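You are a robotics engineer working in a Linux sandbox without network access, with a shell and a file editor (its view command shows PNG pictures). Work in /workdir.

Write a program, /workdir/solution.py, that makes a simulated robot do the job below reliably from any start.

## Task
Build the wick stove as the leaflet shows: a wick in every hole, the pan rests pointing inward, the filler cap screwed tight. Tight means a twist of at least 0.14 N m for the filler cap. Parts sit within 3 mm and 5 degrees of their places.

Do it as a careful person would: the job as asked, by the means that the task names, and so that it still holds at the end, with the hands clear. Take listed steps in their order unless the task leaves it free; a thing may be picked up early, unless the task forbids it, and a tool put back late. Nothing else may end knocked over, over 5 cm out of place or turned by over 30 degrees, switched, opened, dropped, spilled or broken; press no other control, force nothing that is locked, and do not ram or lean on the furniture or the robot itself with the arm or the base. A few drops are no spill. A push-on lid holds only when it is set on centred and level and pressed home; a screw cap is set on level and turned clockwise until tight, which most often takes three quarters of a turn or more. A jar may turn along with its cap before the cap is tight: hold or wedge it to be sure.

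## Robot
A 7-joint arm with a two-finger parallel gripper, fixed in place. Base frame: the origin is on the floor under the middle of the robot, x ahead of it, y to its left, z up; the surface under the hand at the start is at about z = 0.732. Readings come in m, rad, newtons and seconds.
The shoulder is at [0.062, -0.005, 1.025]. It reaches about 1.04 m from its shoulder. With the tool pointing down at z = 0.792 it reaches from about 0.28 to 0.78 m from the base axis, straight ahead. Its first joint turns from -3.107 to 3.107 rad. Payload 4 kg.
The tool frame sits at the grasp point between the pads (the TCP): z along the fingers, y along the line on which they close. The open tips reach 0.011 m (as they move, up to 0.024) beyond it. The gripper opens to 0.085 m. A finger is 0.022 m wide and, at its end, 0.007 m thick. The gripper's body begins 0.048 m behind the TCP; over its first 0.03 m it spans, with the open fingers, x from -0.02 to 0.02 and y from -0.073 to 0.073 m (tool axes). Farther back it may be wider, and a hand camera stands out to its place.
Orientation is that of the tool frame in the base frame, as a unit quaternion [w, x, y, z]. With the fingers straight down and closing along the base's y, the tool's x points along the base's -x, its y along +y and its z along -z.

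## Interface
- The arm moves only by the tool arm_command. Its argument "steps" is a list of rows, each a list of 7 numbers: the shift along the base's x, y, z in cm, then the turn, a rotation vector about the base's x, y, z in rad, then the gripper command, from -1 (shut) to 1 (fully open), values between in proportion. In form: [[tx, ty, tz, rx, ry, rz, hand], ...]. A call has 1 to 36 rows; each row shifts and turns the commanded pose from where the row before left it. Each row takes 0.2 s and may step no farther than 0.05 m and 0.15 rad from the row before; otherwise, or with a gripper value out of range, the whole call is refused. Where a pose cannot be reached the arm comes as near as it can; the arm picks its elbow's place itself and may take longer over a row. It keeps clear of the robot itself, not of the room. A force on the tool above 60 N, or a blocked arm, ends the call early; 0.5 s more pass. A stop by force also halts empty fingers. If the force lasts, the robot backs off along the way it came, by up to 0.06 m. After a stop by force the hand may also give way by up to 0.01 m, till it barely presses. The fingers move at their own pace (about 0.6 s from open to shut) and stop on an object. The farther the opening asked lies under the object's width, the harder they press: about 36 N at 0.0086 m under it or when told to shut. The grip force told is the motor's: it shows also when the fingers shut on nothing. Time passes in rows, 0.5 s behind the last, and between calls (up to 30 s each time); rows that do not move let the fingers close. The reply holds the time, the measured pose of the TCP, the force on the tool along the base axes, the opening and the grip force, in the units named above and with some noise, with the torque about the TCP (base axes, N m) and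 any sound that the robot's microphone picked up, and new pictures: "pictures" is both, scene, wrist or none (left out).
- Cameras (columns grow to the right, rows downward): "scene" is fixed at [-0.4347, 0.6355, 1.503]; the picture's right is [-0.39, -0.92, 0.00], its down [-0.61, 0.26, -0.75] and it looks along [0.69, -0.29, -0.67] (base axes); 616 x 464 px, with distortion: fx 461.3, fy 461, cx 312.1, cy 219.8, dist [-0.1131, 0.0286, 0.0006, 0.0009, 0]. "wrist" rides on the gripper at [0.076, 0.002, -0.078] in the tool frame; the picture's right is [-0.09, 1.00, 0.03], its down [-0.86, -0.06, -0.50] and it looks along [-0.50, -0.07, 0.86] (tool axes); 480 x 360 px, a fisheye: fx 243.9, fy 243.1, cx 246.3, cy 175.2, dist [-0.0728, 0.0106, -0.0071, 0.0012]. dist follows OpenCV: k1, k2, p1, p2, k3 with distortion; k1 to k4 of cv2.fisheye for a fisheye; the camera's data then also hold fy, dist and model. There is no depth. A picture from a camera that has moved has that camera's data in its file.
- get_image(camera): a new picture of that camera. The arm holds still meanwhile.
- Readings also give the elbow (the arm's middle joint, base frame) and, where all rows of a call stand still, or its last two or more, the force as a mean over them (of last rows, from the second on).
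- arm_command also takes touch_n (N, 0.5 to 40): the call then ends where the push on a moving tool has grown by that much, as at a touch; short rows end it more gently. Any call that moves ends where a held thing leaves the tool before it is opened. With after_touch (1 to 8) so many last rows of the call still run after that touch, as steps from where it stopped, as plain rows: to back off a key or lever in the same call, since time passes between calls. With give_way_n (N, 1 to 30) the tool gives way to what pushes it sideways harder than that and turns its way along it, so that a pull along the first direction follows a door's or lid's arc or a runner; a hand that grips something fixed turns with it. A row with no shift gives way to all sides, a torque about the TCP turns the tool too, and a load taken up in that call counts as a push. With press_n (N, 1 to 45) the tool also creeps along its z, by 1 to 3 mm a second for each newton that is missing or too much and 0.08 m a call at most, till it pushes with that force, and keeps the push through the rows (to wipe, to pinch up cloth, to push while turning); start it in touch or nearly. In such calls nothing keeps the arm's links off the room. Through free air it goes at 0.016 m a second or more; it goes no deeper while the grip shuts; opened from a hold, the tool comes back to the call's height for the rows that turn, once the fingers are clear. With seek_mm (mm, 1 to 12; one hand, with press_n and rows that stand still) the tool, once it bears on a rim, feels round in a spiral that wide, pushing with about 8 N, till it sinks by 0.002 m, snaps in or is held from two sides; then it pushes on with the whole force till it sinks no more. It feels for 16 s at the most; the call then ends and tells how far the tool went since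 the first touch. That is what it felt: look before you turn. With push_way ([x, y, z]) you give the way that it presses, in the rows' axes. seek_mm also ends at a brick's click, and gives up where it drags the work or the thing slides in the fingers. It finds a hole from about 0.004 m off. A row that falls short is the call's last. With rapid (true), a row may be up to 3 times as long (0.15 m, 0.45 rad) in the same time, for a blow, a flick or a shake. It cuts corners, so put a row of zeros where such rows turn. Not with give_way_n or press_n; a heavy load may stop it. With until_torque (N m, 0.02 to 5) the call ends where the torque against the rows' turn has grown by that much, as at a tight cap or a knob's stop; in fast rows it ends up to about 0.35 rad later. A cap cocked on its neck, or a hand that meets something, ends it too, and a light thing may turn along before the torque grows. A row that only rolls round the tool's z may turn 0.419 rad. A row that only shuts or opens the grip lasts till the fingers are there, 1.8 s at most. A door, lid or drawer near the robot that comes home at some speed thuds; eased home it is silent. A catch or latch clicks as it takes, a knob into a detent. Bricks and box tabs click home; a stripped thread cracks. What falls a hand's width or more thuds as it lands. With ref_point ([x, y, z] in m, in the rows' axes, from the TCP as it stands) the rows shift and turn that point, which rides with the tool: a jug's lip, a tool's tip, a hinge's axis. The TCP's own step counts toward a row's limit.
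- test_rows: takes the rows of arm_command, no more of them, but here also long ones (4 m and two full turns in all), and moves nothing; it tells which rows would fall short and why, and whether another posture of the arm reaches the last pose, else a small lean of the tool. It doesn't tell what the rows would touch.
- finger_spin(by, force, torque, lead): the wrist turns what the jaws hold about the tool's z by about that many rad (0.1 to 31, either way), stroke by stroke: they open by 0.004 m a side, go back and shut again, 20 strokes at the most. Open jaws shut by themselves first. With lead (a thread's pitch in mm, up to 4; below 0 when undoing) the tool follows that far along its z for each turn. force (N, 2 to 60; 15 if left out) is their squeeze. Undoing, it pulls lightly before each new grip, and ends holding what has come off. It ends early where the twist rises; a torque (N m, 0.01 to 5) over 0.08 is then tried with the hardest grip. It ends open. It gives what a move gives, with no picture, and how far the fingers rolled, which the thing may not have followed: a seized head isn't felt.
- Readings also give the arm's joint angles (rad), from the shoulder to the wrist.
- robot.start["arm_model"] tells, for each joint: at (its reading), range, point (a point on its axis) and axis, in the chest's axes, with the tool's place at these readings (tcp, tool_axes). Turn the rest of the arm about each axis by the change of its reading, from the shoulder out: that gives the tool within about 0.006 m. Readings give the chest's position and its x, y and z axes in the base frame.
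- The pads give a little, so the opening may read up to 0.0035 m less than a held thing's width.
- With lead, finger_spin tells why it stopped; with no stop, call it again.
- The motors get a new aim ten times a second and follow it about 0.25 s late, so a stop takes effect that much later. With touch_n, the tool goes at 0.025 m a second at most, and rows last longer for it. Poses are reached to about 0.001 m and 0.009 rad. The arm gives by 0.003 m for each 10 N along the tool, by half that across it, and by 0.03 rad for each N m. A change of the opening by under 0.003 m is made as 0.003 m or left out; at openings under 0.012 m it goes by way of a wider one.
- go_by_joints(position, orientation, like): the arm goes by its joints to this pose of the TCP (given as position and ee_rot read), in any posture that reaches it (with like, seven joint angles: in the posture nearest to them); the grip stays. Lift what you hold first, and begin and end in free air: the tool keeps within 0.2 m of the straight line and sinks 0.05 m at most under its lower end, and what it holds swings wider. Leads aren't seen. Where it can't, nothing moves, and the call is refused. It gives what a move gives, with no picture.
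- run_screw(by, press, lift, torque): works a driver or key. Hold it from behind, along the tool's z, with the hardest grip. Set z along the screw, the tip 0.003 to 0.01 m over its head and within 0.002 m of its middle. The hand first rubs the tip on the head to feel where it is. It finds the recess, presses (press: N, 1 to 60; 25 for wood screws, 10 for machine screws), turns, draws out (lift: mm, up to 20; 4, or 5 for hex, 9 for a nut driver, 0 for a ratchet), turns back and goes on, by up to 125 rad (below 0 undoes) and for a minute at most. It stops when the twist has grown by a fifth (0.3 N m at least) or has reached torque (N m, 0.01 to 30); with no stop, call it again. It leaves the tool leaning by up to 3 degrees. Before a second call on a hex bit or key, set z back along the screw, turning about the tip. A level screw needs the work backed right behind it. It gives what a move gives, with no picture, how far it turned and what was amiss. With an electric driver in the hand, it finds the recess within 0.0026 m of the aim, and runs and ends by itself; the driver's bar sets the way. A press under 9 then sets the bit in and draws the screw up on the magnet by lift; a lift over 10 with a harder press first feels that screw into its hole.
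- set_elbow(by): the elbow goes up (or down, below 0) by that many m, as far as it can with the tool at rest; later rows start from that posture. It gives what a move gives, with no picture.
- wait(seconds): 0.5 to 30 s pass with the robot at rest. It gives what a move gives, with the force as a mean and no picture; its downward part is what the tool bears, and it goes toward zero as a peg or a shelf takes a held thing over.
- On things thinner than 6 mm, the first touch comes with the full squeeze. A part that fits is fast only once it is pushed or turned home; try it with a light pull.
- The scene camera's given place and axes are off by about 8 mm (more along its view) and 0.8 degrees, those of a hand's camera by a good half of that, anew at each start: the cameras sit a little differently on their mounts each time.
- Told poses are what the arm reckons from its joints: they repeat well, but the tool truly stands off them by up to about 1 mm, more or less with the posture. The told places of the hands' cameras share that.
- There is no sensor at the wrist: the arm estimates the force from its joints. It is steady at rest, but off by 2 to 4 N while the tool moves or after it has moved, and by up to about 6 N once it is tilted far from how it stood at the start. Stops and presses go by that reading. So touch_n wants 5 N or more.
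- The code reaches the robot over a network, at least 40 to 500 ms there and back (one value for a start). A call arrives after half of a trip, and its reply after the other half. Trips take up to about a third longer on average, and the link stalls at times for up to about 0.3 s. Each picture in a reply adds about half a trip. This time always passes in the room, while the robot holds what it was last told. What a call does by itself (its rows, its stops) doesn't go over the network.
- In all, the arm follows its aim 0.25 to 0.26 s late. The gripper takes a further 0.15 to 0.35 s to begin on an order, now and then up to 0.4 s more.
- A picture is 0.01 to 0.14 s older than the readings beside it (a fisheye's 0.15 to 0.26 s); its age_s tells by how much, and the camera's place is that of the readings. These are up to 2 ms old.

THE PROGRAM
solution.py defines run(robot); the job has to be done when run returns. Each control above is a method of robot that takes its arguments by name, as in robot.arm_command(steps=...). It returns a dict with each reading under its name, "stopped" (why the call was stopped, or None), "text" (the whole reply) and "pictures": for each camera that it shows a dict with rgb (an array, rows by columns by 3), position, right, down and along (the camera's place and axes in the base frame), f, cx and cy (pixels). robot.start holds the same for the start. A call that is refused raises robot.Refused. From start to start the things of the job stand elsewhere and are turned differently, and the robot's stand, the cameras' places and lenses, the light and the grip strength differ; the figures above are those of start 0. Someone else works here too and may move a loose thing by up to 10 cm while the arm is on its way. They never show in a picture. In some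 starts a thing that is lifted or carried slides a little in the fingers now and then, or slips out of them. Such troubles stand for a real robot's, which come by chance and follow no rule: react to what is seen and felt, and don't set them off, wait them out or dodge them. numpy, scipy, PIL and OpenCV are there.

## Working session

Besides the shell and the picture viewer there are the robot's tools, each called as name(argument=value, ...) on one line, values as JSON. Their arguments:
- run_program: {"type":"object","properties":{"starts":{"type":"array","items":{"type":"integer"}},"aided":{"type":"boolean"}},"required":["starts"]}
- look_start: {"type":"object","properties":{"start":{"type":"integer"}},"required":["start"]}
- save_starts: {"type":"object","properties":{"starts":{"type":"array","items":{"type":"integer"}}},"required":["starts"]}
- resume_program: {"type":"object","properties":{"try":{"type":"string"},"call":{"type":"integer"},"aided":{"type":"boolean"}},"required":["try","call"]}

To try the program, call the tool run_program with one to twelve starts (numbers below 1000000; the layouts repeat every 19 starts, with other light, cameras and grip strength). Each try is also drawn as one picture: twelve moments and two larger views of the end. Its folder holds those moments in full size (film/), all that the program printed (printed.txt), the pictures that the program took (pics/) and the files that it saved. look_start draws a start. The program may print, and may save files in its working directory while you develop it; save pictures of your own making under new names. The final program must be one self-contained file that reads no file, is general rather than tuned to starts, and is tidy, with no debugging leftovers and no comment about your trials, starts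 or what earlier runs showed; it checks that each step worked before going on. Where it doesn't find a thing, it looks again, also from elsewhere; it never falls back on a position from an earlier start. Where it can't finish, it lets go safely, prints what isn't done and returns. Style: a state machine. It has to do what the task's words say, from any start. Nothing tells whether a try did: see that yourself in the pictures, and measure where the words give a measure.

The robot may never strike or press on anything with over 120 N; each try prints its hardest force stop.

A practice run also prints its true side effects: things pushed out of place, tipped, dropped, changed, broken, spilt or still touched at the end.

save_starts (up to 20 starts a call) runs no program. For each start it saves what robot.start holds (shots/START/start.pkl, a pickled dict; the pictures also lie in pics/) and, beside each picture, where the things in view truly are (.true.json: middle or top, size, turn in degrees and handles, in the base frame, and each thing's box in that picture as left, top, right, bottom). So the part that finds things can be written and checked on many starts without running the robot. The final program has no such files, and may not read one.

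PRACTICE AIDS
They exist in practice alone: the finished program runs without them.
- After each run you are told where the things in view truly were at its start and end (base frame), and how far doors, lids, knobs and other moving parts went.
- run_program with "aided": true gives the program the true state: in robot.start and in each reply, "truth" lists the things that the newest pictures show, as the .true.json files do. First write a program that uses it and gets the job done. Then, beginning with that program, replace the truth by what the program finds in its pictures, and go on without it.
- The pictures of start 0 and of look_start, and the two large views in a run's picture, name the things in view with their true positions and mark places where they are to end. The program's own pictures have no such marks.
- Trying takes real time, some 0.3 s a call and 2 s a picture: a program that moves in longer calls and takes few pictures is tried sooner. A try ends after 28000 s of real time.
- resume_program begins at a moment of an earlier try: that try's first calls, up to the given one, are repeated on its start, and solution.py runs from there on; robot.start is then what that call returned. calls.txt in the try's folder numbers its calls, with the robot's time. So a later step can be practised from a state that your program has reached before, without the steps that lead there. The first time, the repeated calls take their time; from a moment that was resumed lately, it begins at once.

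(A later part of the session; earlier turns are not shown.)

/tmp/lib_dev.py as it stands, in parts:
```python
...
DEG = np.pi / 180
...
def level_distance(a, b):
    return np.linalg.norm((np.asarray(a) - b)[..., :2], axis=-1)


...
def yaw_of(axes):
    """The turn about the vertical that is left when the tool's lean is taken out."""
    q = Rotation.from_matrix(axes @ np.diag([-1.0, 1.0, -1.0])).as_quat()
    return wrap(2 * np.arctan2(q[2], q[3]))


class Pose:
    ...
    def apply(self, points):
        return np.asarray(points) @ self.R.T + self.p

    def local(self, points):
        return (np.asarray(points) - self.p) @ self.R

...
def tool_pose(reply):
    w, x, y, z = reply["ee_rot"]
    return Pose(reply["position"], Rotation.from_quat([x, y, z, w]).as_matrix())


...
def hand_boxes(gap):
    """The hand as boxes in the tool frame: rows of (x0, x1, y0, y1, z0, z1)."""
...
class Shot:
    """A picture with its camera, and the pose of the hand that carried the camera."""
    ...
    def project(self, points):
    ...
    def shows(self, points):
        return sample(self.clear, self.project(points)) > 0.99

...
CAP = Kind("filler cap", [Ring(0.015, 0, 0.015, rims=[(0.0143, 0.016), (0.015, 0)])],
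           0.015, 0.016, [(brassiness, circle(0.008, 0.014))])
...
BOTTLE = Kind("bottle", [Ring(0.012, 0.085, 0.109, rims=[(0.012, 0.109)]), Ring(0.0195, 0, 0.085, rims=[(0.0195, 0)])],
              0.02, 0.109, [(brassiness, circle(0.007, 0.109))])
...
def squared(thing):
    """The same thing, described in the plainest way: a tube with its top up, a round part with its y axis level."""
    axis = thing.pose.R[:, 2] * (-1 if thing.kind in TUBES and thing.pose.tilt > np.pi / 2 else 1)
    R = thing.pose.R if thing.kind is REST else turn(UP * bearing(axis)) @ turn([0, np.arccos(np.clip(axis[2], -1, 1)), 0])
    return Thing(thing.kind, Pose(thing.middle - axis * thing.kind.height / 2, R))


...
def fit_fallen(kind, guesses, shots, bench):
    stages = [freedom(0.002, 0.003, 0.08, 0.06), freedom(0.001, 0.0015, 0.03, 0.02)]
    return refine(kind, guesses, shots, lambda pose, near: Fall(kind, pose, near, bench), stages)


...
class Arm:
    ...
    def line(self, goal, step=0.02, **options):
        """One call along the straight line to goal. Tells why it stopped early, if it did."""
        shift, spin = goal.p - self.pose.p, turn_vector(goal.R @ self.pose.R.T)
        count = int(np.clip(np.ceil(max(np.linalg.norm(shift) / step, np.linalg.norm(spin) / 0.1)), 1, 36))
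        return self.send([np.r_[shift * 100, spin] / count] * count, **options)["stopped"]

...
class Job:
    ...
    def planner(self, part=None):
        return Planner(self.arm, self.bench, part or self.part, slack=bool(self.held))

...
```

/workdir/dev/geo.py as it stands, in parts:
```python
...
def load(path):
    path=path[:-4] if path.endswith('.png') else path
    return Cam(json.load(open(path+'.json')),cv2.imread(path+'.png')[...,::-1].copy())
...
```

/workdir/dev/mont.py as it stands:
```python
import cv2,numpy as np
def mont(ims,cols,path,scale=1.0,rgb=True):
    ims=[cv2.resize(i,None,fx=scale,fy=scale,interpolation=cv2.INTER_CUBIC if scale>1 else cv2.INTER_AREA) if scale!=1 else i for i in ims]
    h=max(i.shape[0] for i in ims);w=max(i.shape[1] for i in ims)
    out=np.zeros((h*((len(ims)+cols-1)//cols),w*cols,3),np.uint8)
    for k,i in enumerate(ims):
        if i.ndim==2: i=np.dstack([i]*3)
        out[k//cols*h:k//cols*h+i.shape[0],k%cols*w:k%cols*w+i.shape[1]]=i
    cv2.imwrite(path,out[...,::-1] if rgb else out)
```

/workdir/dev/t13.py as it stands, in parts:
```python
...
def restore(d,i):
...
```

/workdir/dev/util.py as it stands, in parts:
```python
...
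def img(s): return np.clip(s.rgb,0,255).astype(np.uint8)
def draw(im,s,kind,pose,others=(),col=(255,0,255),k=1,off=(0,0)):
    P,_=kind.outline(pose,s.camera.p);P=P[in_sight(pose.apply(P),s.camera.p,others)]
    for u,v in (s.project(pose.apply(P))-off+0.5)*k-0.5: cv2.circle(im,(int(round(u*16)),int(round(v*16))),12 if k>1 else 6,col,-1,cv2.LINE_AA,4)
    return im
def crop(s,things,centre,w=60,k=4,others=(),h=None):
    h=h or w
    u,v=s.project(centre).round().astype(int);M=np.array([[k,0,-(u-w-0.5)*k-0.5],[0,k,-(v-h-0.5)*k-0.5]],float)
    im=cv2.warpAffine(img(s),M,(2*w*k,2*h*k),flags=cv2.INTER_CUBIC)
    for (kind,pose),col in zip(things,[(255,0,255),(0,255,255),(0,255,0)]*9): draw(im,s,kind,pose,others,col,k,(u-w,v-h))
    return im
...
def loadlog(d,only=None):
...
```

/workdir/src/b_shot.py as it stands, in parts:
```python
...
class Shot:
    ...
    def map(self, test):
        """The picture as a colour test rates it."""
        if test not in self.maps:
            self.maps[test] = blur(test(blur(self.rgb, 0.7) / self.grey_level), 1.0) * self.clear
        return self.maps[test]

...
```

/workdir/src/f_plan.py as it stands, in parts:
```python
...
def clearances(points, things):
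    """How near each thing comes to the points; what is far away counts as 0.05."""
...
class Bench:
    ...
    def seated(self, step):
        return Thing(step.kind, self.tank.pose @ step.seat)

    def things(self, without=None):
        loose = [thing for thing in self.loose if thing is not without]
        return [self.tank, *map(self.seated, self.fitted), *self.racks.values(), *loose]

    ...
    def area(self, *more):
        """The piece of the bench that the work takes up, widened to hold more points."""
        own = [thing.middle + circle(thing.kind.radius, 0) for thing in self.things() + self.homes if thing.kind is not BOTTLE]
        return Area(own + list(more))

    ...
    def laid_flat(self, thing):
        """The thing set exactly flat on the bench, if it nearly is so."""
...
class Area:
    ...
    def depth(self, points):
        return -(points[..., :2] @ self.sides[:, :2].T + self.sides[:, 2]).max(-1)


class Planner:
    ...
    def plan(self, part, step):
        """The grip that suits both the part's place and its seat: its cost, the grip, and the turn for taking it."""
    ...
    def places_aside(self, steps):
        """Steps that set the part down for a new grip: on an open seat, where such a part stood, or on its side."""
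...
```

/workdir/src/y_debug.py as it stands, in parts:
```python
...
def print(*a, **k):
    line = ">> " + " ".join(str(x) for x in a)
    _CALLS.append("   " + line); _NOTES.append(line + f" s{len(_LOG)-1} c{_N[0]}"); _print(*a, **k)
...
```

```bash
cd /workdir && cat dev/sl.py | head -30; for n in 0 1 2 3 5 7 8 9; do N=22 python3 dev/sl.py runs/029_start$n | cut -c1-150; done
```

```text
import sys,re
for d in sys.argv[1:]:
    print('==',d[5:],end=' ');n={};out=[]
    for l in open(d+'/notes.txt'):
        l=l.strip();m=re.search(r': track s\d+.* err (\S+) (\S+) (\S+) tilt (\S+)/(\S+)',l)
        if ': touch' in l: n[l.split(':')[0]]=n.get(l.split(':')[0],0)+1
        l=re.sub(r'stopped in row \d+: |; the commanded pose.*one|the arm was stopped: |the part ','',l)
        if m:
            e=[float(x) for x in m.groups()]
            if (max(map(abs,e[:3]))>3.5 or abs(e[3]-e[4])>3.5) and not (out and ': track' in out[-1]): out.append(l)
        elif ': search' in l: out.append(' '.join(l.split(':')[1].split()[:6]+l.split('err')[-1].split()[:5]))
        elif ': examine' in l or ': stage' in l or ': nudge' in l: out.append(l.split(':')[1])
        elif ': plan' in l and out and out[-1].startswith((' exam',' stage')) and '|' not in out[-1]: out[-1]+=' |'+l.split(':')[1]
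        elif l.startswith('>>') or 'slid' in l: out.append(l[:400])
        elif 'tight' in l: print('cap',l.split()[-2],end=' ')
        elif l.startswith('cpu'): print(l,end=' ')
    print({k:v for k,v in n.items() if v>1})
    for l in out[:int(__import__('os').environ.get('N',40))]: print(' ',l)
== 029_start0 cap 18.54 cpu 128 {}
  >> filler cap, carry: let go s20 c51
  search s33 c81 1.69 0.67 0.63 filler cap: search s33 c81
   examine s37 c89 0.56 8.90 | plan s37 c89 1.47 0.00 0.00 30.00
  filler cap: slid round s39 c99 0.09
  >> Not done: pan rest 1, pan rest 2, pan rest 3 s92 c486
== 029_start1 cap 18.27 cpu 587 {'narrow sleeve': 2}
  >> filler cap, carry: let go s20 c52
  search s33 c82 1.48 0.64 0.61 filler cap: search s33 c82
   examine s37 c90 0.57 68.82 | plan s37 c90 1.90 0.00 9.18 30.00
  filler cap: slid round s39 c99 0.24
  >> wide sleeve, carry: let go s77 c367
  search s90 c397 1.48 0.81 0.79 0.8 -0.4 -0.2 tilt 0.0/0
   examine s94 c405 0.52 101.90 err -0.8 -0.1 -0.6 tilt 178.1/0 | plan s94 c405 0.04 0.00 1.86 3.50
  wide sleeve: slid round s96 c418 0.11 err 0.6 0.4 0.0 tilt 2.5/2
  >> narrow sleeve, carry: let go s100 c445
  search s113 c475 0.75 0.72 0.67 -284.3 309.3 -0.8 tilt 91.4/90
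   examine s117 c483 0.22 27.02 err -285.8 305.0 -1.4 tilt 91.2/90
   examine s121 c492 0.22 48.60 err 53.3 148.1 20.1 tilt 14.3/90
   examine s125 c501 0.24 127.71 err -52.7 -169.2 99.3 tilt 8.5/90
   examine s129 c510 0.26 46.01 err 385.7 -223.6 17.6 tilt 2.5/90
  >> narrow sleeve, choose: no such part is to be seen s129 c510
  search s142 c539 1.29 0.78 0.76 2.4 -1.1 -0.5 tilt 91.9/90
   examine s146 c547 0.41 28.00 err 0.7 -0.9 -0.5 tilt 90.8/90
   stage s146 c547 6.93 -0.19 -0.09 0.03 90.00 | plan s146 c547 0.23 103.00 13.00 55.00
   examine s152 c574 0.39 27.17 err 0.5 -0.2 -1.3 tilt 88.0/90 | plan s152 c574 4.11 53.00 37.00 55.00
  >> flame spreader, carry: let go s157 c607
  search s170 c637 1.35 1.18 0.82 1.0 -0.1 -0.5 tilt 0.0/0
   examine s174 c645 0.62 12.03 err 0.2 0.2 -0.4 tilt 0.1/0 | plan s174 c645 1.13 0.00 0.00 14.00
== 029_start2 cap 18.29 cpu 474 {'filler cap': 18, 'wick 7': 2}
  >> filler cap, carry: let go s20 c52
  search s35 c86 1.42 0.64 0.63 filler cap: search s35 c86
   examine s39 c94 0.56 61.67
   nudge s39 c94 0.00 -0.08 0.00 20.09
  search s52 c127 0.80 0.57 0.56 filler cap: search s52 c127
   examine s56 c135 0.47 14.36 | plan s56 c135 4.33 53.00 37.00 30.00
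  >> filler cap, seat: does not go in s75 c245
   stage s75 c247 0.25 0.14 -0.11 0.01 90.00
   examine s80 c263 0.53 14.47
   stage s80 c263 4.53 0.14 -0.10 0.01 90.00 | plan s80 c263 0.54 90.00 15.00 30.00
   examine s86 c287 0.54 14.50 | plan s86 c287 2.48 37.00 53.00 30.00
  >> wide sleeve, carry: let go s126 c574
  search s139 c604 1.54 0.79 0.79 0.8 -1.7 0.3 tilt 0.3/0
   examine s143 c612 0.59 43.26 err 0.6 -1.2 1.2 tilt 1.0/0 | plan s143 c612 0.64 12.00 12.00 3.50
  >> flame spreader, carry: let go s152 c662
  search s165 c692 1.28 1.17 0.49 0.0 -1.2 -0.0 tilt 0.0/0
   examine s169 c700 0.58 13.05 err 0.3 0.1 1.0 tilt 3.2/0 | plan s169 c700 1.84 0.00 0.00 14.00
  >> wind shield, carry: let go s174 c738
  search s187 c768 1.30 0.45 0.42 -0.3 -0.2 -0.5 tilt 4.9/5
   examine s191 c776 0.46 104.23 err -0.5 -0.4 0.2 tilt 5.2/5 | plan s191 c776 2.47 0.00 5.20 3.00
  >> Not done: pan rest 1, pan rest 2, pan rest 3 s195 c803
== 029_start3 cpu 475 {}
  >> filler cap, carry: let go s20 c51
  search s33 c82 1.45 0.63 0.51 filler cap: search s33 c82
   examine s37 c90 0.51 9.44
  >> filler cap, choose: the hand cannot get at s37 c90
  search s50 c120 1.52 0.43 0.42 filler cap: search s50 c120
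   examine s54 c128 0.52 9.41
  >> filler cap, choose: the hand cannot get at s54 c128
  search s67 c157 1.40 0.58 0.43 filler cap: search s67 c157
   examine s71 c165 0.53 8.97
  >> filler cap, choose: the hand cannot get at s71 c165
  search s84 c195 1.42 0.78 0.64 filler cap: search s84 c195
   examine s88 c203 0.52 8.66
  >> filler cap, choose: the hand cannot get at s88 c203
  search s101 c233 1.54 0.52 0.50 filler cap: search s101 c233
   examine s105 c241 0.51 9.33
  >> filler cap, choose: the hand cannot get at s105 c241
  search s118 c270 1.39 0.58 0.43 filler cap: search s118 c270
   examine s122 c278 0.50 8.04
  >> filler cap, choose: the hand cannot get at s122 c278
  search s135 c308 1.32 0.69 0.51 filler cap: search s135 c308
   examine s139 c316 0.53 8.35
  >> GAVE UP filler cap s139 c316
== 029_start5 cap 18.27 cpu 469 {}
  >> filler cap, carry: let go s20 c50
  search s33 c81 0.71 0.46 0.44 filler cap: search s33 c81
   examine s37 c89 0.27 99.57
  >> filler cap, choose: no such part is to be seen s37 c89
  search s50 c120 1.08 0.56 0.55 filler cap: search s50 c120
   examine s54 c128 0.29 64.88
   examine s58 c137 0.15 11.27
   examine s62 c146 0.21 98.75
  >> filler cap, choose: no such part is to be seen s62 c146
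  search s75 c175 1.19 0.67 0.63 filler cap: search s75 c175
   examine s79 c183 0.51 59.22 | plan s79 c183 2.73 0.00 12.51 30.00
  filler cap: slid round s81 c193 0.20
  >> wide sleeve, carry: let go s119 c447
  search s132 c478 1.64 0.73 0.58 0.2 -0.1 -0.5 tilt 0.0/0
   examine s136 c486 0.55 102.40 err -2.3 0.9 -0.4 tilt 174.8/0 | plan s136 c486 0.03 0.00 5.16 3.50
  >> flame spreader, carry: let go s145 c543
  search s158 c574 1.08 0.47 0.46 139.2 179.1 869.8 tilt 175.4/0
   examine s162 c582 0.46 149.45 err 138.9 178.7 866.7 tilt 179.6/0
   stage s162 c582 9.11 0.14 -0.14 0.02 75.00 | plan s162 c582 4.15 127.00 52.81 60.00
  flame spreader: track s164 c593  err -41.4 118.5 782.2 tilt 75.0/0
  >> flame spreader, carry: does not line up with its seat s168 c607
  flame spreader: track s169 c613  err -41.7 118.2 780.9 tilt 74.9/0
== 029_start7 cap 18.27 cpu 415 {'wick 3': 2, 'flame spreader': 270}
  >> filler cap, pick: is not in the fingers s20 c51
  >> wide sleeve, carry: let go s73 c350
  search s86 c380 1.68 0.94 0.78 0.2 -1.1 -0.0 tilt 0.7/0
   examine s90 c388 0.60 43.71 err -0.8 -0.6 1.1 tilt 178.7/0 | plan s90 c388 0.10 0.00 0.00 3.50
  >> narrow sleeve, carry: let go s95 c425
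  search s108 c455 1.43 0.85 0.80 0.2 -0.8 -0.3 tilt 91.3/90
   examine s112 c463 0.39 28.54 err -0.3 0.0 1.0 tilt 88.3/90 | plan s112 c463 3.77 37.00 53.00 55.00
  narrow sleeve: track s114 c477  err 0.0 -1.5 0.4 tilt 0.2/179
  narrow sleeve: slid s114 c477 0.03 err -0.2 -1.9 -2.6 tilt 0.2/179
  >> flame spreader, carry: let go s117 c501
  search s130 c532 1.05 0.62 0.48 93.7 453.3 872.8 tilt 172.1/0
   examine s134 c540 0.50 149.46 err 94.0 454.0 866.9 tilt 179.6/0
   stage s134 c540 8.62 -0.11 -0.18 0.02 75.00 | plan s134 c540 3.63 127.00 53.28 60.00
  flame spreader: track s136 c555  err 54.0 654.1 756.9 tilt 75.0/0
  >> flame spreader, seat: does not go in s151 c638
  flame spreader: track s152 c643  err 54.2 653.9 757.9 tilt 74.9/0
  >> flame spreader, seat: does not go in s167 c736
  flame spreader: track s168 c741  err 53.8 653.9 757.9 tilt 75.2/0
  >> flame spreader, seat: does not go in s183 c828
  flame spreader: track s184 c833  err 54.7 654.1 757.3 tilt 74.9/0
  >> flame spreader, seat: does not go in s199 c926
  flame spreader: track s200 c931  err 54.4 653.8 756.4 tilt 74.8/0
== 029_start8 cpu 485 {}
  >> filler cap, carry: let go s20 c51
  search s33 c81 1.33 0.83 0.61 filler cap: search s33 c81
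   examine s37 c89 0.36 9.78
   examine s41 c99 0.22 124.17
   examine s45 c108 0.17 51.73
   examine s49 c117 0.18 9.54
  >> filler cap, choose: no such part is to be seen s49 c117
  search s62 c147 1.17 1.04 0.51 filler cap: search s62 c147
   examine s66 c155 0.36 9.65
   examine s70 c164 0.27 81.37
   examine s74 c173 0.17 87.41
   examine s78 c182 0.22 98.69
  >> filler cap, choose: no such part is to be seen s78 c182
  search s91 c211 1.20 0.63 0.62 filler cap: search s91 c211
   examine s95 c219 0.35 10.70
   examine s99 c227 0.19 11.42
   examine s103 c236 0.21 10.39
   examine s107 c245 0.25 99.84
   examine s111 c253 0.17 9.10
  >> filler cap, choose: no such part is to be seen s111 c253
  search s124 c283 1.26 0.53 0.48 filler cap: search s124 c283
   examine s128 c291 0.36 9.15
== 029_start9 cpu 114 {'filler cap': 34}
  >> filler cap, carry: let go s20 c51
  search s33 c81 1.34 0.76 0.55 filler cap: search s33 c81
   examine s37 c89 0.42 10.35 | plan s37 c89 1.76 0.00 0.03 30.00
  filler cap: slid round s39 c98 0.09
  filler cap: slid round s48 c140 0.06
  >> filler cap, seat: has swung in the fingers s48 c140
  filler cap: slid round s54 c173 0.07
  >> filler cap, seat: has swung in the fingers s54 c173
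   stage s54 c175 0.67 0.15 -0.01 0.00 0.00
   examine s59 c195 0.43 8.52 | plan s59 c195 1.48 0.00 0.00 30.00
  filler cap: slid round s61 c208 0.08
  filler cap: slid round s67 c236 0.10
  >> filler cap, seat: has swung in the fingers s67 c236
  filler cap: slid round s77 c295 0.07
  filler cap: slid round s83 c331 0.18
  >> filler cap, seat: has swung in the fingers s83 c331
   stage s83 c333 0.06 0.15 -0.01 0.00 0.00
  filler cap: slid round s84 c336 0.10
  >> filler cap, carry: the hand cannot get at the seat s84 c336
  >> filler cap, carry: the hand cannot get at the seat s84 c338
  >> filler cap, carry: the hand cannot get at the seat s84 c340
  >> filler cap, carry: the hand cannot get at the seat s84 c342
```

```bash
cd /workdir/dev && cat > t67.py <<'E'
from util import *
rows=[]
for d,i0 in (('0',34),('2',36),('2',53),('3',34),('5',34),('5',51),('8',34),('9',34)):
    L=loadlog('',only=f'../runs/029_start{d}/log.pkl');ims=[]
    for i in range(i0,i0+4):
        s=L[i];t=s.things[-1];ims.append(crop(s,[],t.middle,w=30,k=3))
    rows.append(np.hstack(ims))
cv2.imwrite('/tmp/n.png',np.vstack([np.hstack(rows[k:k+2]) for k in range(0,8,2)])[...,::-1])
E
OMP_NUM_THREADS=1 python3 t67.py
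```

```text
(no output)
```

View /tmp/n.png

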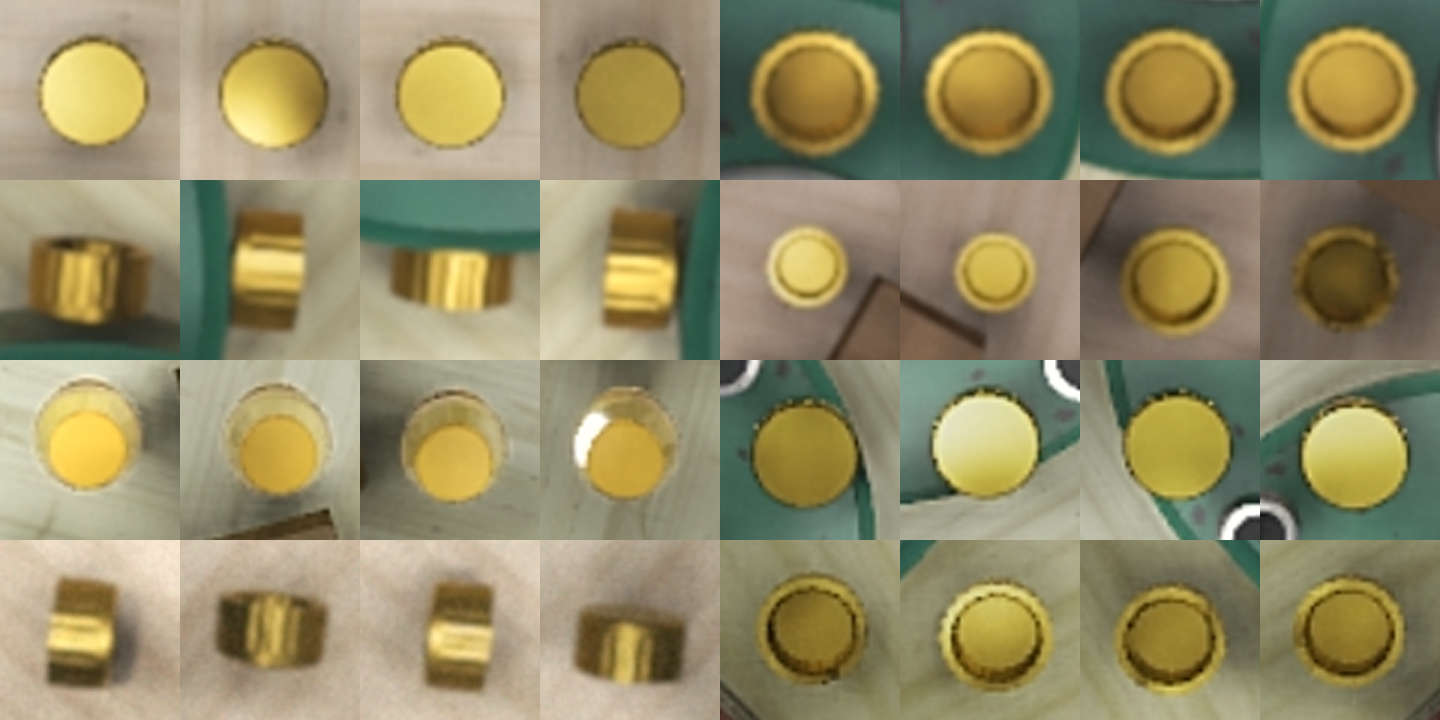

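```bash
cd /workdir/dev && cat > t68.py <<'E'
from t13 import *
j,L=restore('../runs/029_start3',37)
print([t for t in L[37].r['truth'] if 'cap' in t['name']])
j.bench.loose=[t for t in j.bench.loose if t.kind is not CAP]
r,t=fit_fallen(CAP,[L[37].things[-1].pose],L[34:38],j.bench)[0];t=j.bench.laid_flat(squared(t));print(r,t.middle,t.pose.tilt/DEG,level_distance(t.middle,j.arm.shoulder))
j.bench.loose.append(t);j.part=t;pl=j.planner();print(pl.area.depth(t.middle),clearances(t.pose.apply(CAP.points),pl.things).min())
P=pl.places_aside(j.steps);print(len(P),[round(pl.plan(t,p)[0],1) for p in P],[round(pl.plan(pl.seated(p),j.step)[0],1) for p in P])
E
OMP_NUM_THREADS=1 python3 t68.py; cd ..; awk '$1>=46 && $1<=52 && $2 ~ /^t/' runs/029_start7/trace.txt | cut -c1-200; grep -h "slid" runs/026_*/notes.txt runs/018_*/notes.txt | cut -c1-80
```

```text
[]
0.4840322526880641 [0.5542 0.1318 0.7408] 0.026848735783542972 0.5153103468079603
0.013858192987669327 0.011280274411368918
1 [2.6] [2.5]
46 t101.5 send/line/take_hold/pick [0.5071, 0.0328, 0.7532] F[-2.2, -2.4, 3.7] T[0.36, -0.21, 0.14] gap 0.0471 j7 2.091 
47 t102.3 send/line/settle/take_hold/pick [0.5069, 0.0328, 0.7532] F[-2.1, -2.8, 5.9] T[0.33, -0.23, 0.08] gap 0.0471 j7 2.093 
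48 t103.1 send/line/settle/take_hold/pick [0.5083, 0.0321, 0.7532] F[-2.0, -1.4, 6.3] T[0.15, -0.21, -0.01] gap 0.0471 j7 2.089 
49 t103.8 send/line/settle/take_hold/pick [0.5073, 0.0327, 0.7529] F[-2.4, -1.9, 10.0] T[0.05, -0.43, 0.06] gap 0.0471 j7 2.093 
50 t105.6 send/rest/grip/take_hold/pick [0.5075, 0.0328, 0.7529] F[-3.2, -1.7, 8.39] T[0.07, -0.67, 0.07] gap 0.0 j7 2.094 
51 t106.6 send/rest/recover [0.5074, 0.0328, 0.7529] F[-3.92, -1.6, 7.98] T[0.05, -0.68, 0.05] gap 0.0 j7 2.094 
52 t109.1 send/rest/grip/recover [0.5075, 0.0329, 0.7531] F[-0.02, -2.07, -0.53] T[0.33, 0.24, 0.07] gap 0.0401 j7 2.091 
wick 8: slid s55 c283 0.02
>> pan rest 2, seat: the part has slid in the fingers s86 c487
wick 6: slid s47 c232 0.05
wick 7: slid round s51 c256 0.06
wick 4: slid round s39 c191 0.07
wick 4: slid round s40 c194 0.13
wide sleeve: slid s61 c324 0.36
>> pan rest 3, seat: the part has slid in the fingers s122 c602
wick 4: slid round s39 c196 0.06
wick 4: slid round s40 c199 0.08
wick 5: slid round s45 c225 0.06
wick 5: slid round s47 c232 0.09
>> pan rest 3, seat: the part has slid in the fingers s83 c440
wide sleeve: slid s62 c307 0.12
flame spreader: slid s67 c344 0.09
```

```bash
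cd /workdir; sed -n '/shot 19 /,/^58 /p' runs/029_start7/trace.txt | grep -v "survey [wnpf][iaal][ndcra]" | cut -c1-210 | grep -v "^4[7-9]\|^5[0-2]"; grep "filler cap: \(plan\|locate\|survey fill\|survey bott\)" runs/029_start7/notes.txt; cd dev; cat > t69.py <<'E'
from util import *
L=loadlog('',only='../runs/029_start7/log.pkl');ims=[]
for i in (20,34):
    s=L[i];im=img(s).copy()
    for t in s.things[1:]: draw(im,s,t.kind,t.pose) if s.shows(t.middle) else 0
    ims.append(im);print(s.tag,s.tool.p,yaw_of(s.tool.R)/DEG,[t.middle for t in s.things if t.kind in (CAP,BOTTLE)])
cv2.imwrite('/tmp/n.png',np.hstack(ims)[...,::-1])
E
OMP_NUM_THREADS=1 python3 t69.py
```

```text
   shot 19 overlook/survey
   # filler cap: survey bottle s19 c43 0.46
   # filler cap: survey bottle s19 c43 0.38
   # filler cap: survey bottle s19 c43 0.38
   # filler cap: survey filler cap s19 c43 0.50
   # filler cap: plan s19 c43 3.15 4.00 4.00 30.00
43 t97.0 send/follow/_follow2/go/stand_by [0.5063, 0.0323, 0.8063] F[0.9, -2.1, 1.4] T[0.44, 0.31, 0.36] gap 0.05 j7 2.196 
44 t97.8 send/rest/shoot/_shoot2/locate [0.5063, 0.0324, 0.807] F[1.43, -2.36, 0.97] T[0.47, 0.35, 0.36] gap 0.05 j7 2.194 
   shot 20 locate
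   # filler cap: locate s20 c45 0.66 0.77
45 t100.1 send/line/take_hold/pick [0.5078, 0.0323, 0.7695] F[0.5, -2.4, 0.6] T[0.45, 0.18, 0.04] gap 0.0471 j7 2.124 
46 t101.5 send/line/take_hold/pick [0.5071, 0.0328, 0.7532] F[-2.2, -2.4, 3.7] T[0.36, -0.21, 0.14] gap 0.0471 j7 2.091 
   >> filler cap, pick: the part is not in the fingers
53 t111.0 send/line/recover [0.5058, 0.0314, 0.7884] F[-0.9, -3.7, -1.6] T[0.74, 0.02, 0.09] gap 0.0401 j7 2.18 
54 t113.2 send/rest/grip/survey [0.5058, 0.0316, 0.7882] F[-0.93, -3.62, -1.56] T[0.71, 0.03, 0.08] gap 0.0851 j7 2.18 
55 t120.6 send/follow/_follow2/go/look [0.3572, 0.4358, 1.0347] F[0.8, -1.1, -0.1] T[0.34, 0.31, 0.08] gap 0.0851 j7 -1.576 
56 t121.4 send/rest/shoot/_shoot2/look [0.3572, 0.4358, 1.0347] F[0.86, -1.04, -0.16] T[0.32, 0.29, 0.09] gap 0.0851 j7 -1.573 
   shot 21 look/view/find_tank/survey
   # filler cap: tank s21 c57 0.64 441.08 err 0.5 -0.1 0.4 tilt 0.0/0 yaw -0.6
57 t124.3 send/follow/_follow2/go/overlook [-0.0157, 0.3919, 1.0246] F[1.8, -0.9, -0.3] T[0.21, 0.66, 0.08] gap 0.0851 j7 -1.852 
58 t125.2 send/rest/shoot/_shoot2/overlook [-0.0151, 0.3923, 1.0245] F[2.01, -0.87, -0.26] T[0.21, 0.71, 0.09] gap 0.0851 j7 -1.848 
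filler cap: survey bottle s19 c43 0.46
filler cap: survey bottle s19 c43 0.38
filler cap: survey bottle s19 c43 0.38
filler cap: survey filler cap s19 c43 0.50
filler cap: plan s19 c43 3.15 4.00 4.00 30.00
filler cap: locate s20 c45 0.66 0.77
filler cap: survey bottle s33 c81 0.43
filler cap: survey bottle s33 c81 0.38
filler cap: survey bottle s33 c81 0.36
filler cap: survey filler cap s33 c81 0.43
filler cap: plan s33 c81 2.30 4.00 4.00 30.00
filler cap: locate s34 c83 0.62 0.98
locate [0.5063 0.0324 0.807 ] -14.94684545337782 [array([0.7274, 0.1799, 0.7789]), array([0.5578, 0.0025, 0.7789]), array([0.6896, 0.1037, 0.7789]), array([0.5074, 0.0318, 0.7324])]
locate [0.5656 0.0654 0.8065] -89.6758380385917 [array([0.7266, 0.1796, 0.7789]), array([0.6905, 0.1033, 0.7789]), array([0.5588, 0.0015, 0.7789]), array([0.5667, 0.0639, 0.7324])]
```

View /tmp/n.png

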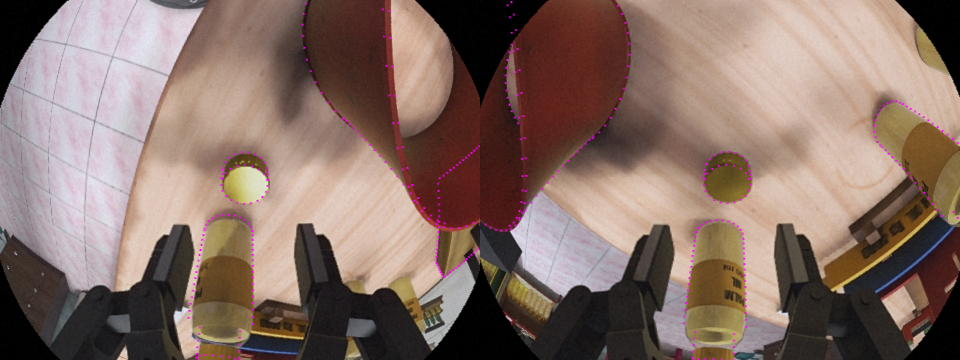

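```bash
cd /workdir && cat > solution.py <<'E'
import cv2, numpy as np, pickle
from scipy.spatial.transform import Rotation as Ro
def run(robot):
    out=[]
    for yaw in (67,157,247):
        R=Ro.from_rotvec([0,0,np.radians(yaw)]).as_matrix()@np.diag([-1.,1,-1])
        R=Ro.from_rotvec(np.radians(35)*np.array([0.39,0.92,0])).as_matrix()@R
        x,y,z,w=Ro.from_matrix(R).as_quat()
        try: robot.go_by_joints(position=[-0.12,0.50,1.10],orientation=[w,x,y,z])
        except robot.Refused as e: print(e);continue
        r=robot.arm_command(steps=[[0]*6+[0.1]]*3,pictures="scene");out.append(r)
    pickle.dump(out,open("hand.pkl","wb"))
E
```

```text
(no output)
```

run_program(starts=[0], aided=true)

```text
start 0: the program ran to its end; ended at 26 s after 6 calls; force stops 0; side effects: none; picture: runs/030_start0/film.png
truly, at the start (base frame, m): stove tank middle [0.403, 0.424, 0.772], turned 34.0 degrees; stove wick middle [0.112, 0.547, 0.767], turned 123.0 degrees; stove wick middle [0.136, 0.515, 0.767], turned -160.0 degrees; stove wick middle [0.16, 0.483, 0.767], turned -74.0 degrees; stove wick middle [0.184, 0.451, 0.767], turned 55.0 degrees; stove wick middle [0.147, 0.574, 0.767], turned 4.0 degrees; stove wick middle [0.171, 0.541, 0.767], turned 49.0 degrees; stove wick middle [0.195, 0.509, 0.767], turned 85.0 degrees; stove wick middle [0.219, 0.477, 0.767], turned -166.0 degrees; wide flame sleeve middle [0.702, 0.289, 0.775], turned -83.0 degrees; narrow flame sleeve middle [-0.032, 0.568, 0.777], turned 83.0 degrees; wind shield middle [0.251, 0.662, 0.78], turned 131.0 degrees; flame spreader middle [0.318, 0.2, 0.745], turned -34.0 degrees; pan rest middle [0.527, 0.282, 0.809], turned -176.0 degrees; pan rest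 middle [0.53, 0.227, 0.809], turned -176.0 degrees; pan rest middle [0.534, 0.172, 0.809], turned -176.0 degrees
truly, at the end (base frame, m): stove tank middle [0.403, 0.424, 0.772], turned 34.0 degrees; stove wick middle [0.112, 0.547, 0.767], turned 123.0 degrees; stove wick middle [0.136, 0.515, 0.767], turned -160.0 degrees; stove wick middle [0.16, 0.483, 0.767], turned -74.0 degrees; stove wick middle [0.184, 0.451, 0.767], turned 55.0 degrees; stove wick middle [0.147, 0.574, 0.767], turned 4.0 degrees; stove wick middle [0.171, 0.541, 0.767], turned 49.0 degrees; stove wick middle [0.195, 0.509, 0.767], turned 85.0 degrees; stove wick middle [0.219, 0.477, 0.767], turned -166.0 degrees; wide flame sleeve middle [0.702, 0.289, 0.775], turned -83.0 degrees; narrow flame sleeve middle [-0.032, 0.568, 0.777], turned 83.0 degrees; wind shield middle [0.251, 0.662, 0.78], turned 131.0 degrees; flame spreader middle [0.318, 0.2, 0.745], turned -34.0 degrees; filler cap middle [0.484, 0.071, 0.74], turned 155.0 degrees; yellow hose coupling middle [-0.059, 0.68, 0.74], turned 49.0 degrees; blue hose coupling middle [-0.152, 0.695, 0.74], turned 49.0 degrees
```

```bash
cd /workdir/dev && cat > t70.py <<'E'
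from util import *
ims=[]
for r in pickle.load(open('../runs/030_start0/hand.pkl','rb')):
    s=Shot(r['pictures']['scene']);T=tool_pose(r);k=2;im=cv2.resize(img(s),None,fx=k,fy=k,interpolation=cv2.INTER_CUBIC)
    im=(255*(im/255.)**0.6).astype(np.uint8)
    for b in hand_boxes(r['finger_gap']).reshape(-1,3,2)[[0,5,10,11,12]]:
        C=np.array(list(product(*b)));uv=(s.project(T.apply(C))+0.5)*k-0.5
        for i in range(8):
            for j in (1,2,4):
                if not i&j: cv2.line(im,tuple(uv[i].round().astype(int)),tuple(uv[i|j].round().astype(int)),(255,0,255),1)
    u,v=((s.project(T.apply([0,0,-0.07])))*k).astype(int);im=np.pad(im,((300,300),(300,300),(0,0)));ims.append(im[v+60:v+540,u+60:u+540])
cv2.imwrite('/tmp/n.png',np.hstack(ims)[...,::-1])
E
OMP_NUM_THREADS=1 python3 t70.py
```

```text
(no output)
```

View /tmp/n.png

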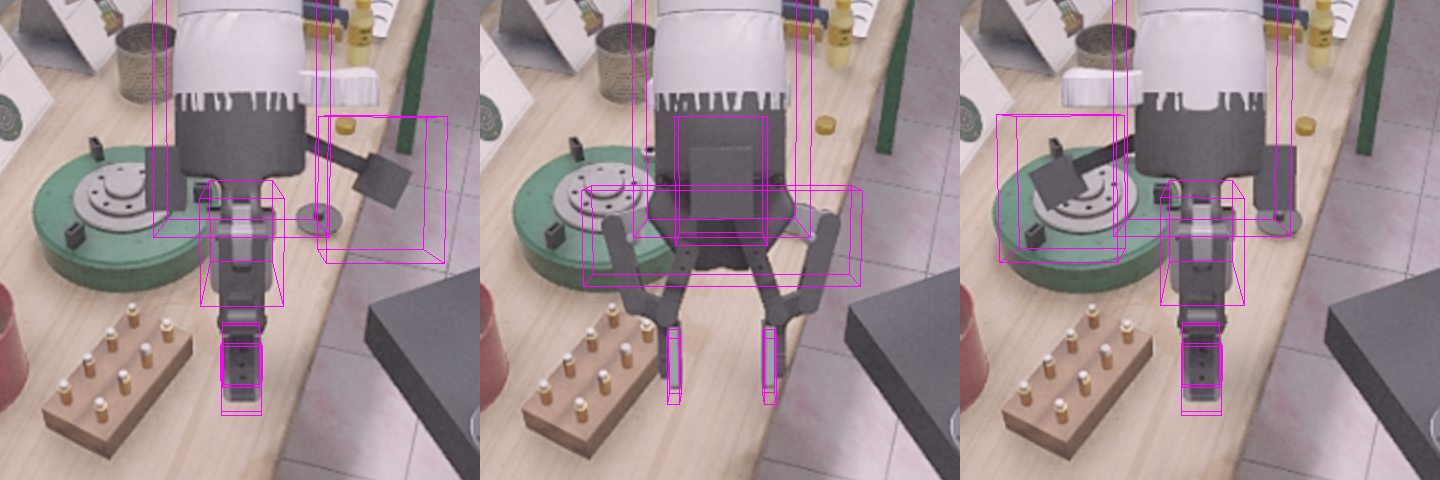

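```bash
cd /workdir/dev && cat > t71.py <<'E'
from util import *
import os
P=[];ims=[]
for n in sorted(map(int,os.listdir('../shots'))):
    r=pickle.load(open(f'../shots/{n}/start.pkl','rb'));T=tool_pose(r);w=r['pictures']['wrist'];P.append(np.r_[T.local(w['position']),np.array(w['along'])@T.R])
    if n in (0,7,203,214,225,236,247,258):
        s=Shot(r['pictures']['scene']);im=crop(s,[],T.apply([0,0,-0.07]),w=45,k=4);ims.append((255*(im/255.)**0.6).astype(np.uint8))
P=np.array(P);print(len(P),P.min(0),P.max(0))
cv2.imwrite('/tmp/n.png',np.vstack([np.hstack(ims[:4]),np.hstack(ims[4:8])])[...,::-1])
E
OMP_NUM_THREADS=1 python3 t71.py; grep -n "hand_boxes" ../src/*.py; sed -n '/def clear/,/def /p' ../src/b_shot.py
```

```text
119 [ 0.0759 -0.0066 -0.0845 -0.5064 -0.0698  0.8618] [ 0.087   0.0061 -0.0762 -0.3481  0.0705  0.9355]
../src/a_head.py:143:def hand_boxes(gap):
../src/b_shot.py:69:            for x0, x1, y0, y1, z0, z1 in hand_boxes(self.gap)[:-2]:
../src/f_plan.py:33:    for limits in hand_boxes(gap).reshape(-1, 3, 2):
    def clear(self):
        """1 where the picture shows the room, 0 on the hand and outside the lens."""
        mask = np.ones(self.grey.shape, np.uint8)
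        if self.fisheye:
            lit = cv2.convexHull(np.argwhere(blur(self.grey, 1.5) > 35)[:, ::-1].astype(np.int32))
            mask = cv2.erode(cv2.fillConvexPoly(mask * 0, lit, 1), np.ones((7, 7), np.uint8))
        mask[:2] = mask[-2:] = mask[:, :2] = mask[:, -2:] = 0
        if self.tool is not None:
            for x0, x1, y0, y1, z0, z1 in hand_boxes(self.gap)[:-2]:
                corners = np.stack(np.meshgrid([x0, x1], np.linspace(y0, y1, 4), [z0, z1]), -1).reshape(-1, 3)
                outline = cv2.convexHull(self.project(self.tool.apply(corners)).round().astype(np.int32))
                cv2.fillConvexPoly(mask, outline, 0)
        return cv2.erode(mask, np.ones((3, 3), np.uint8)).astype(np.float32)

    @cached_property
    def grey_level(self):
```

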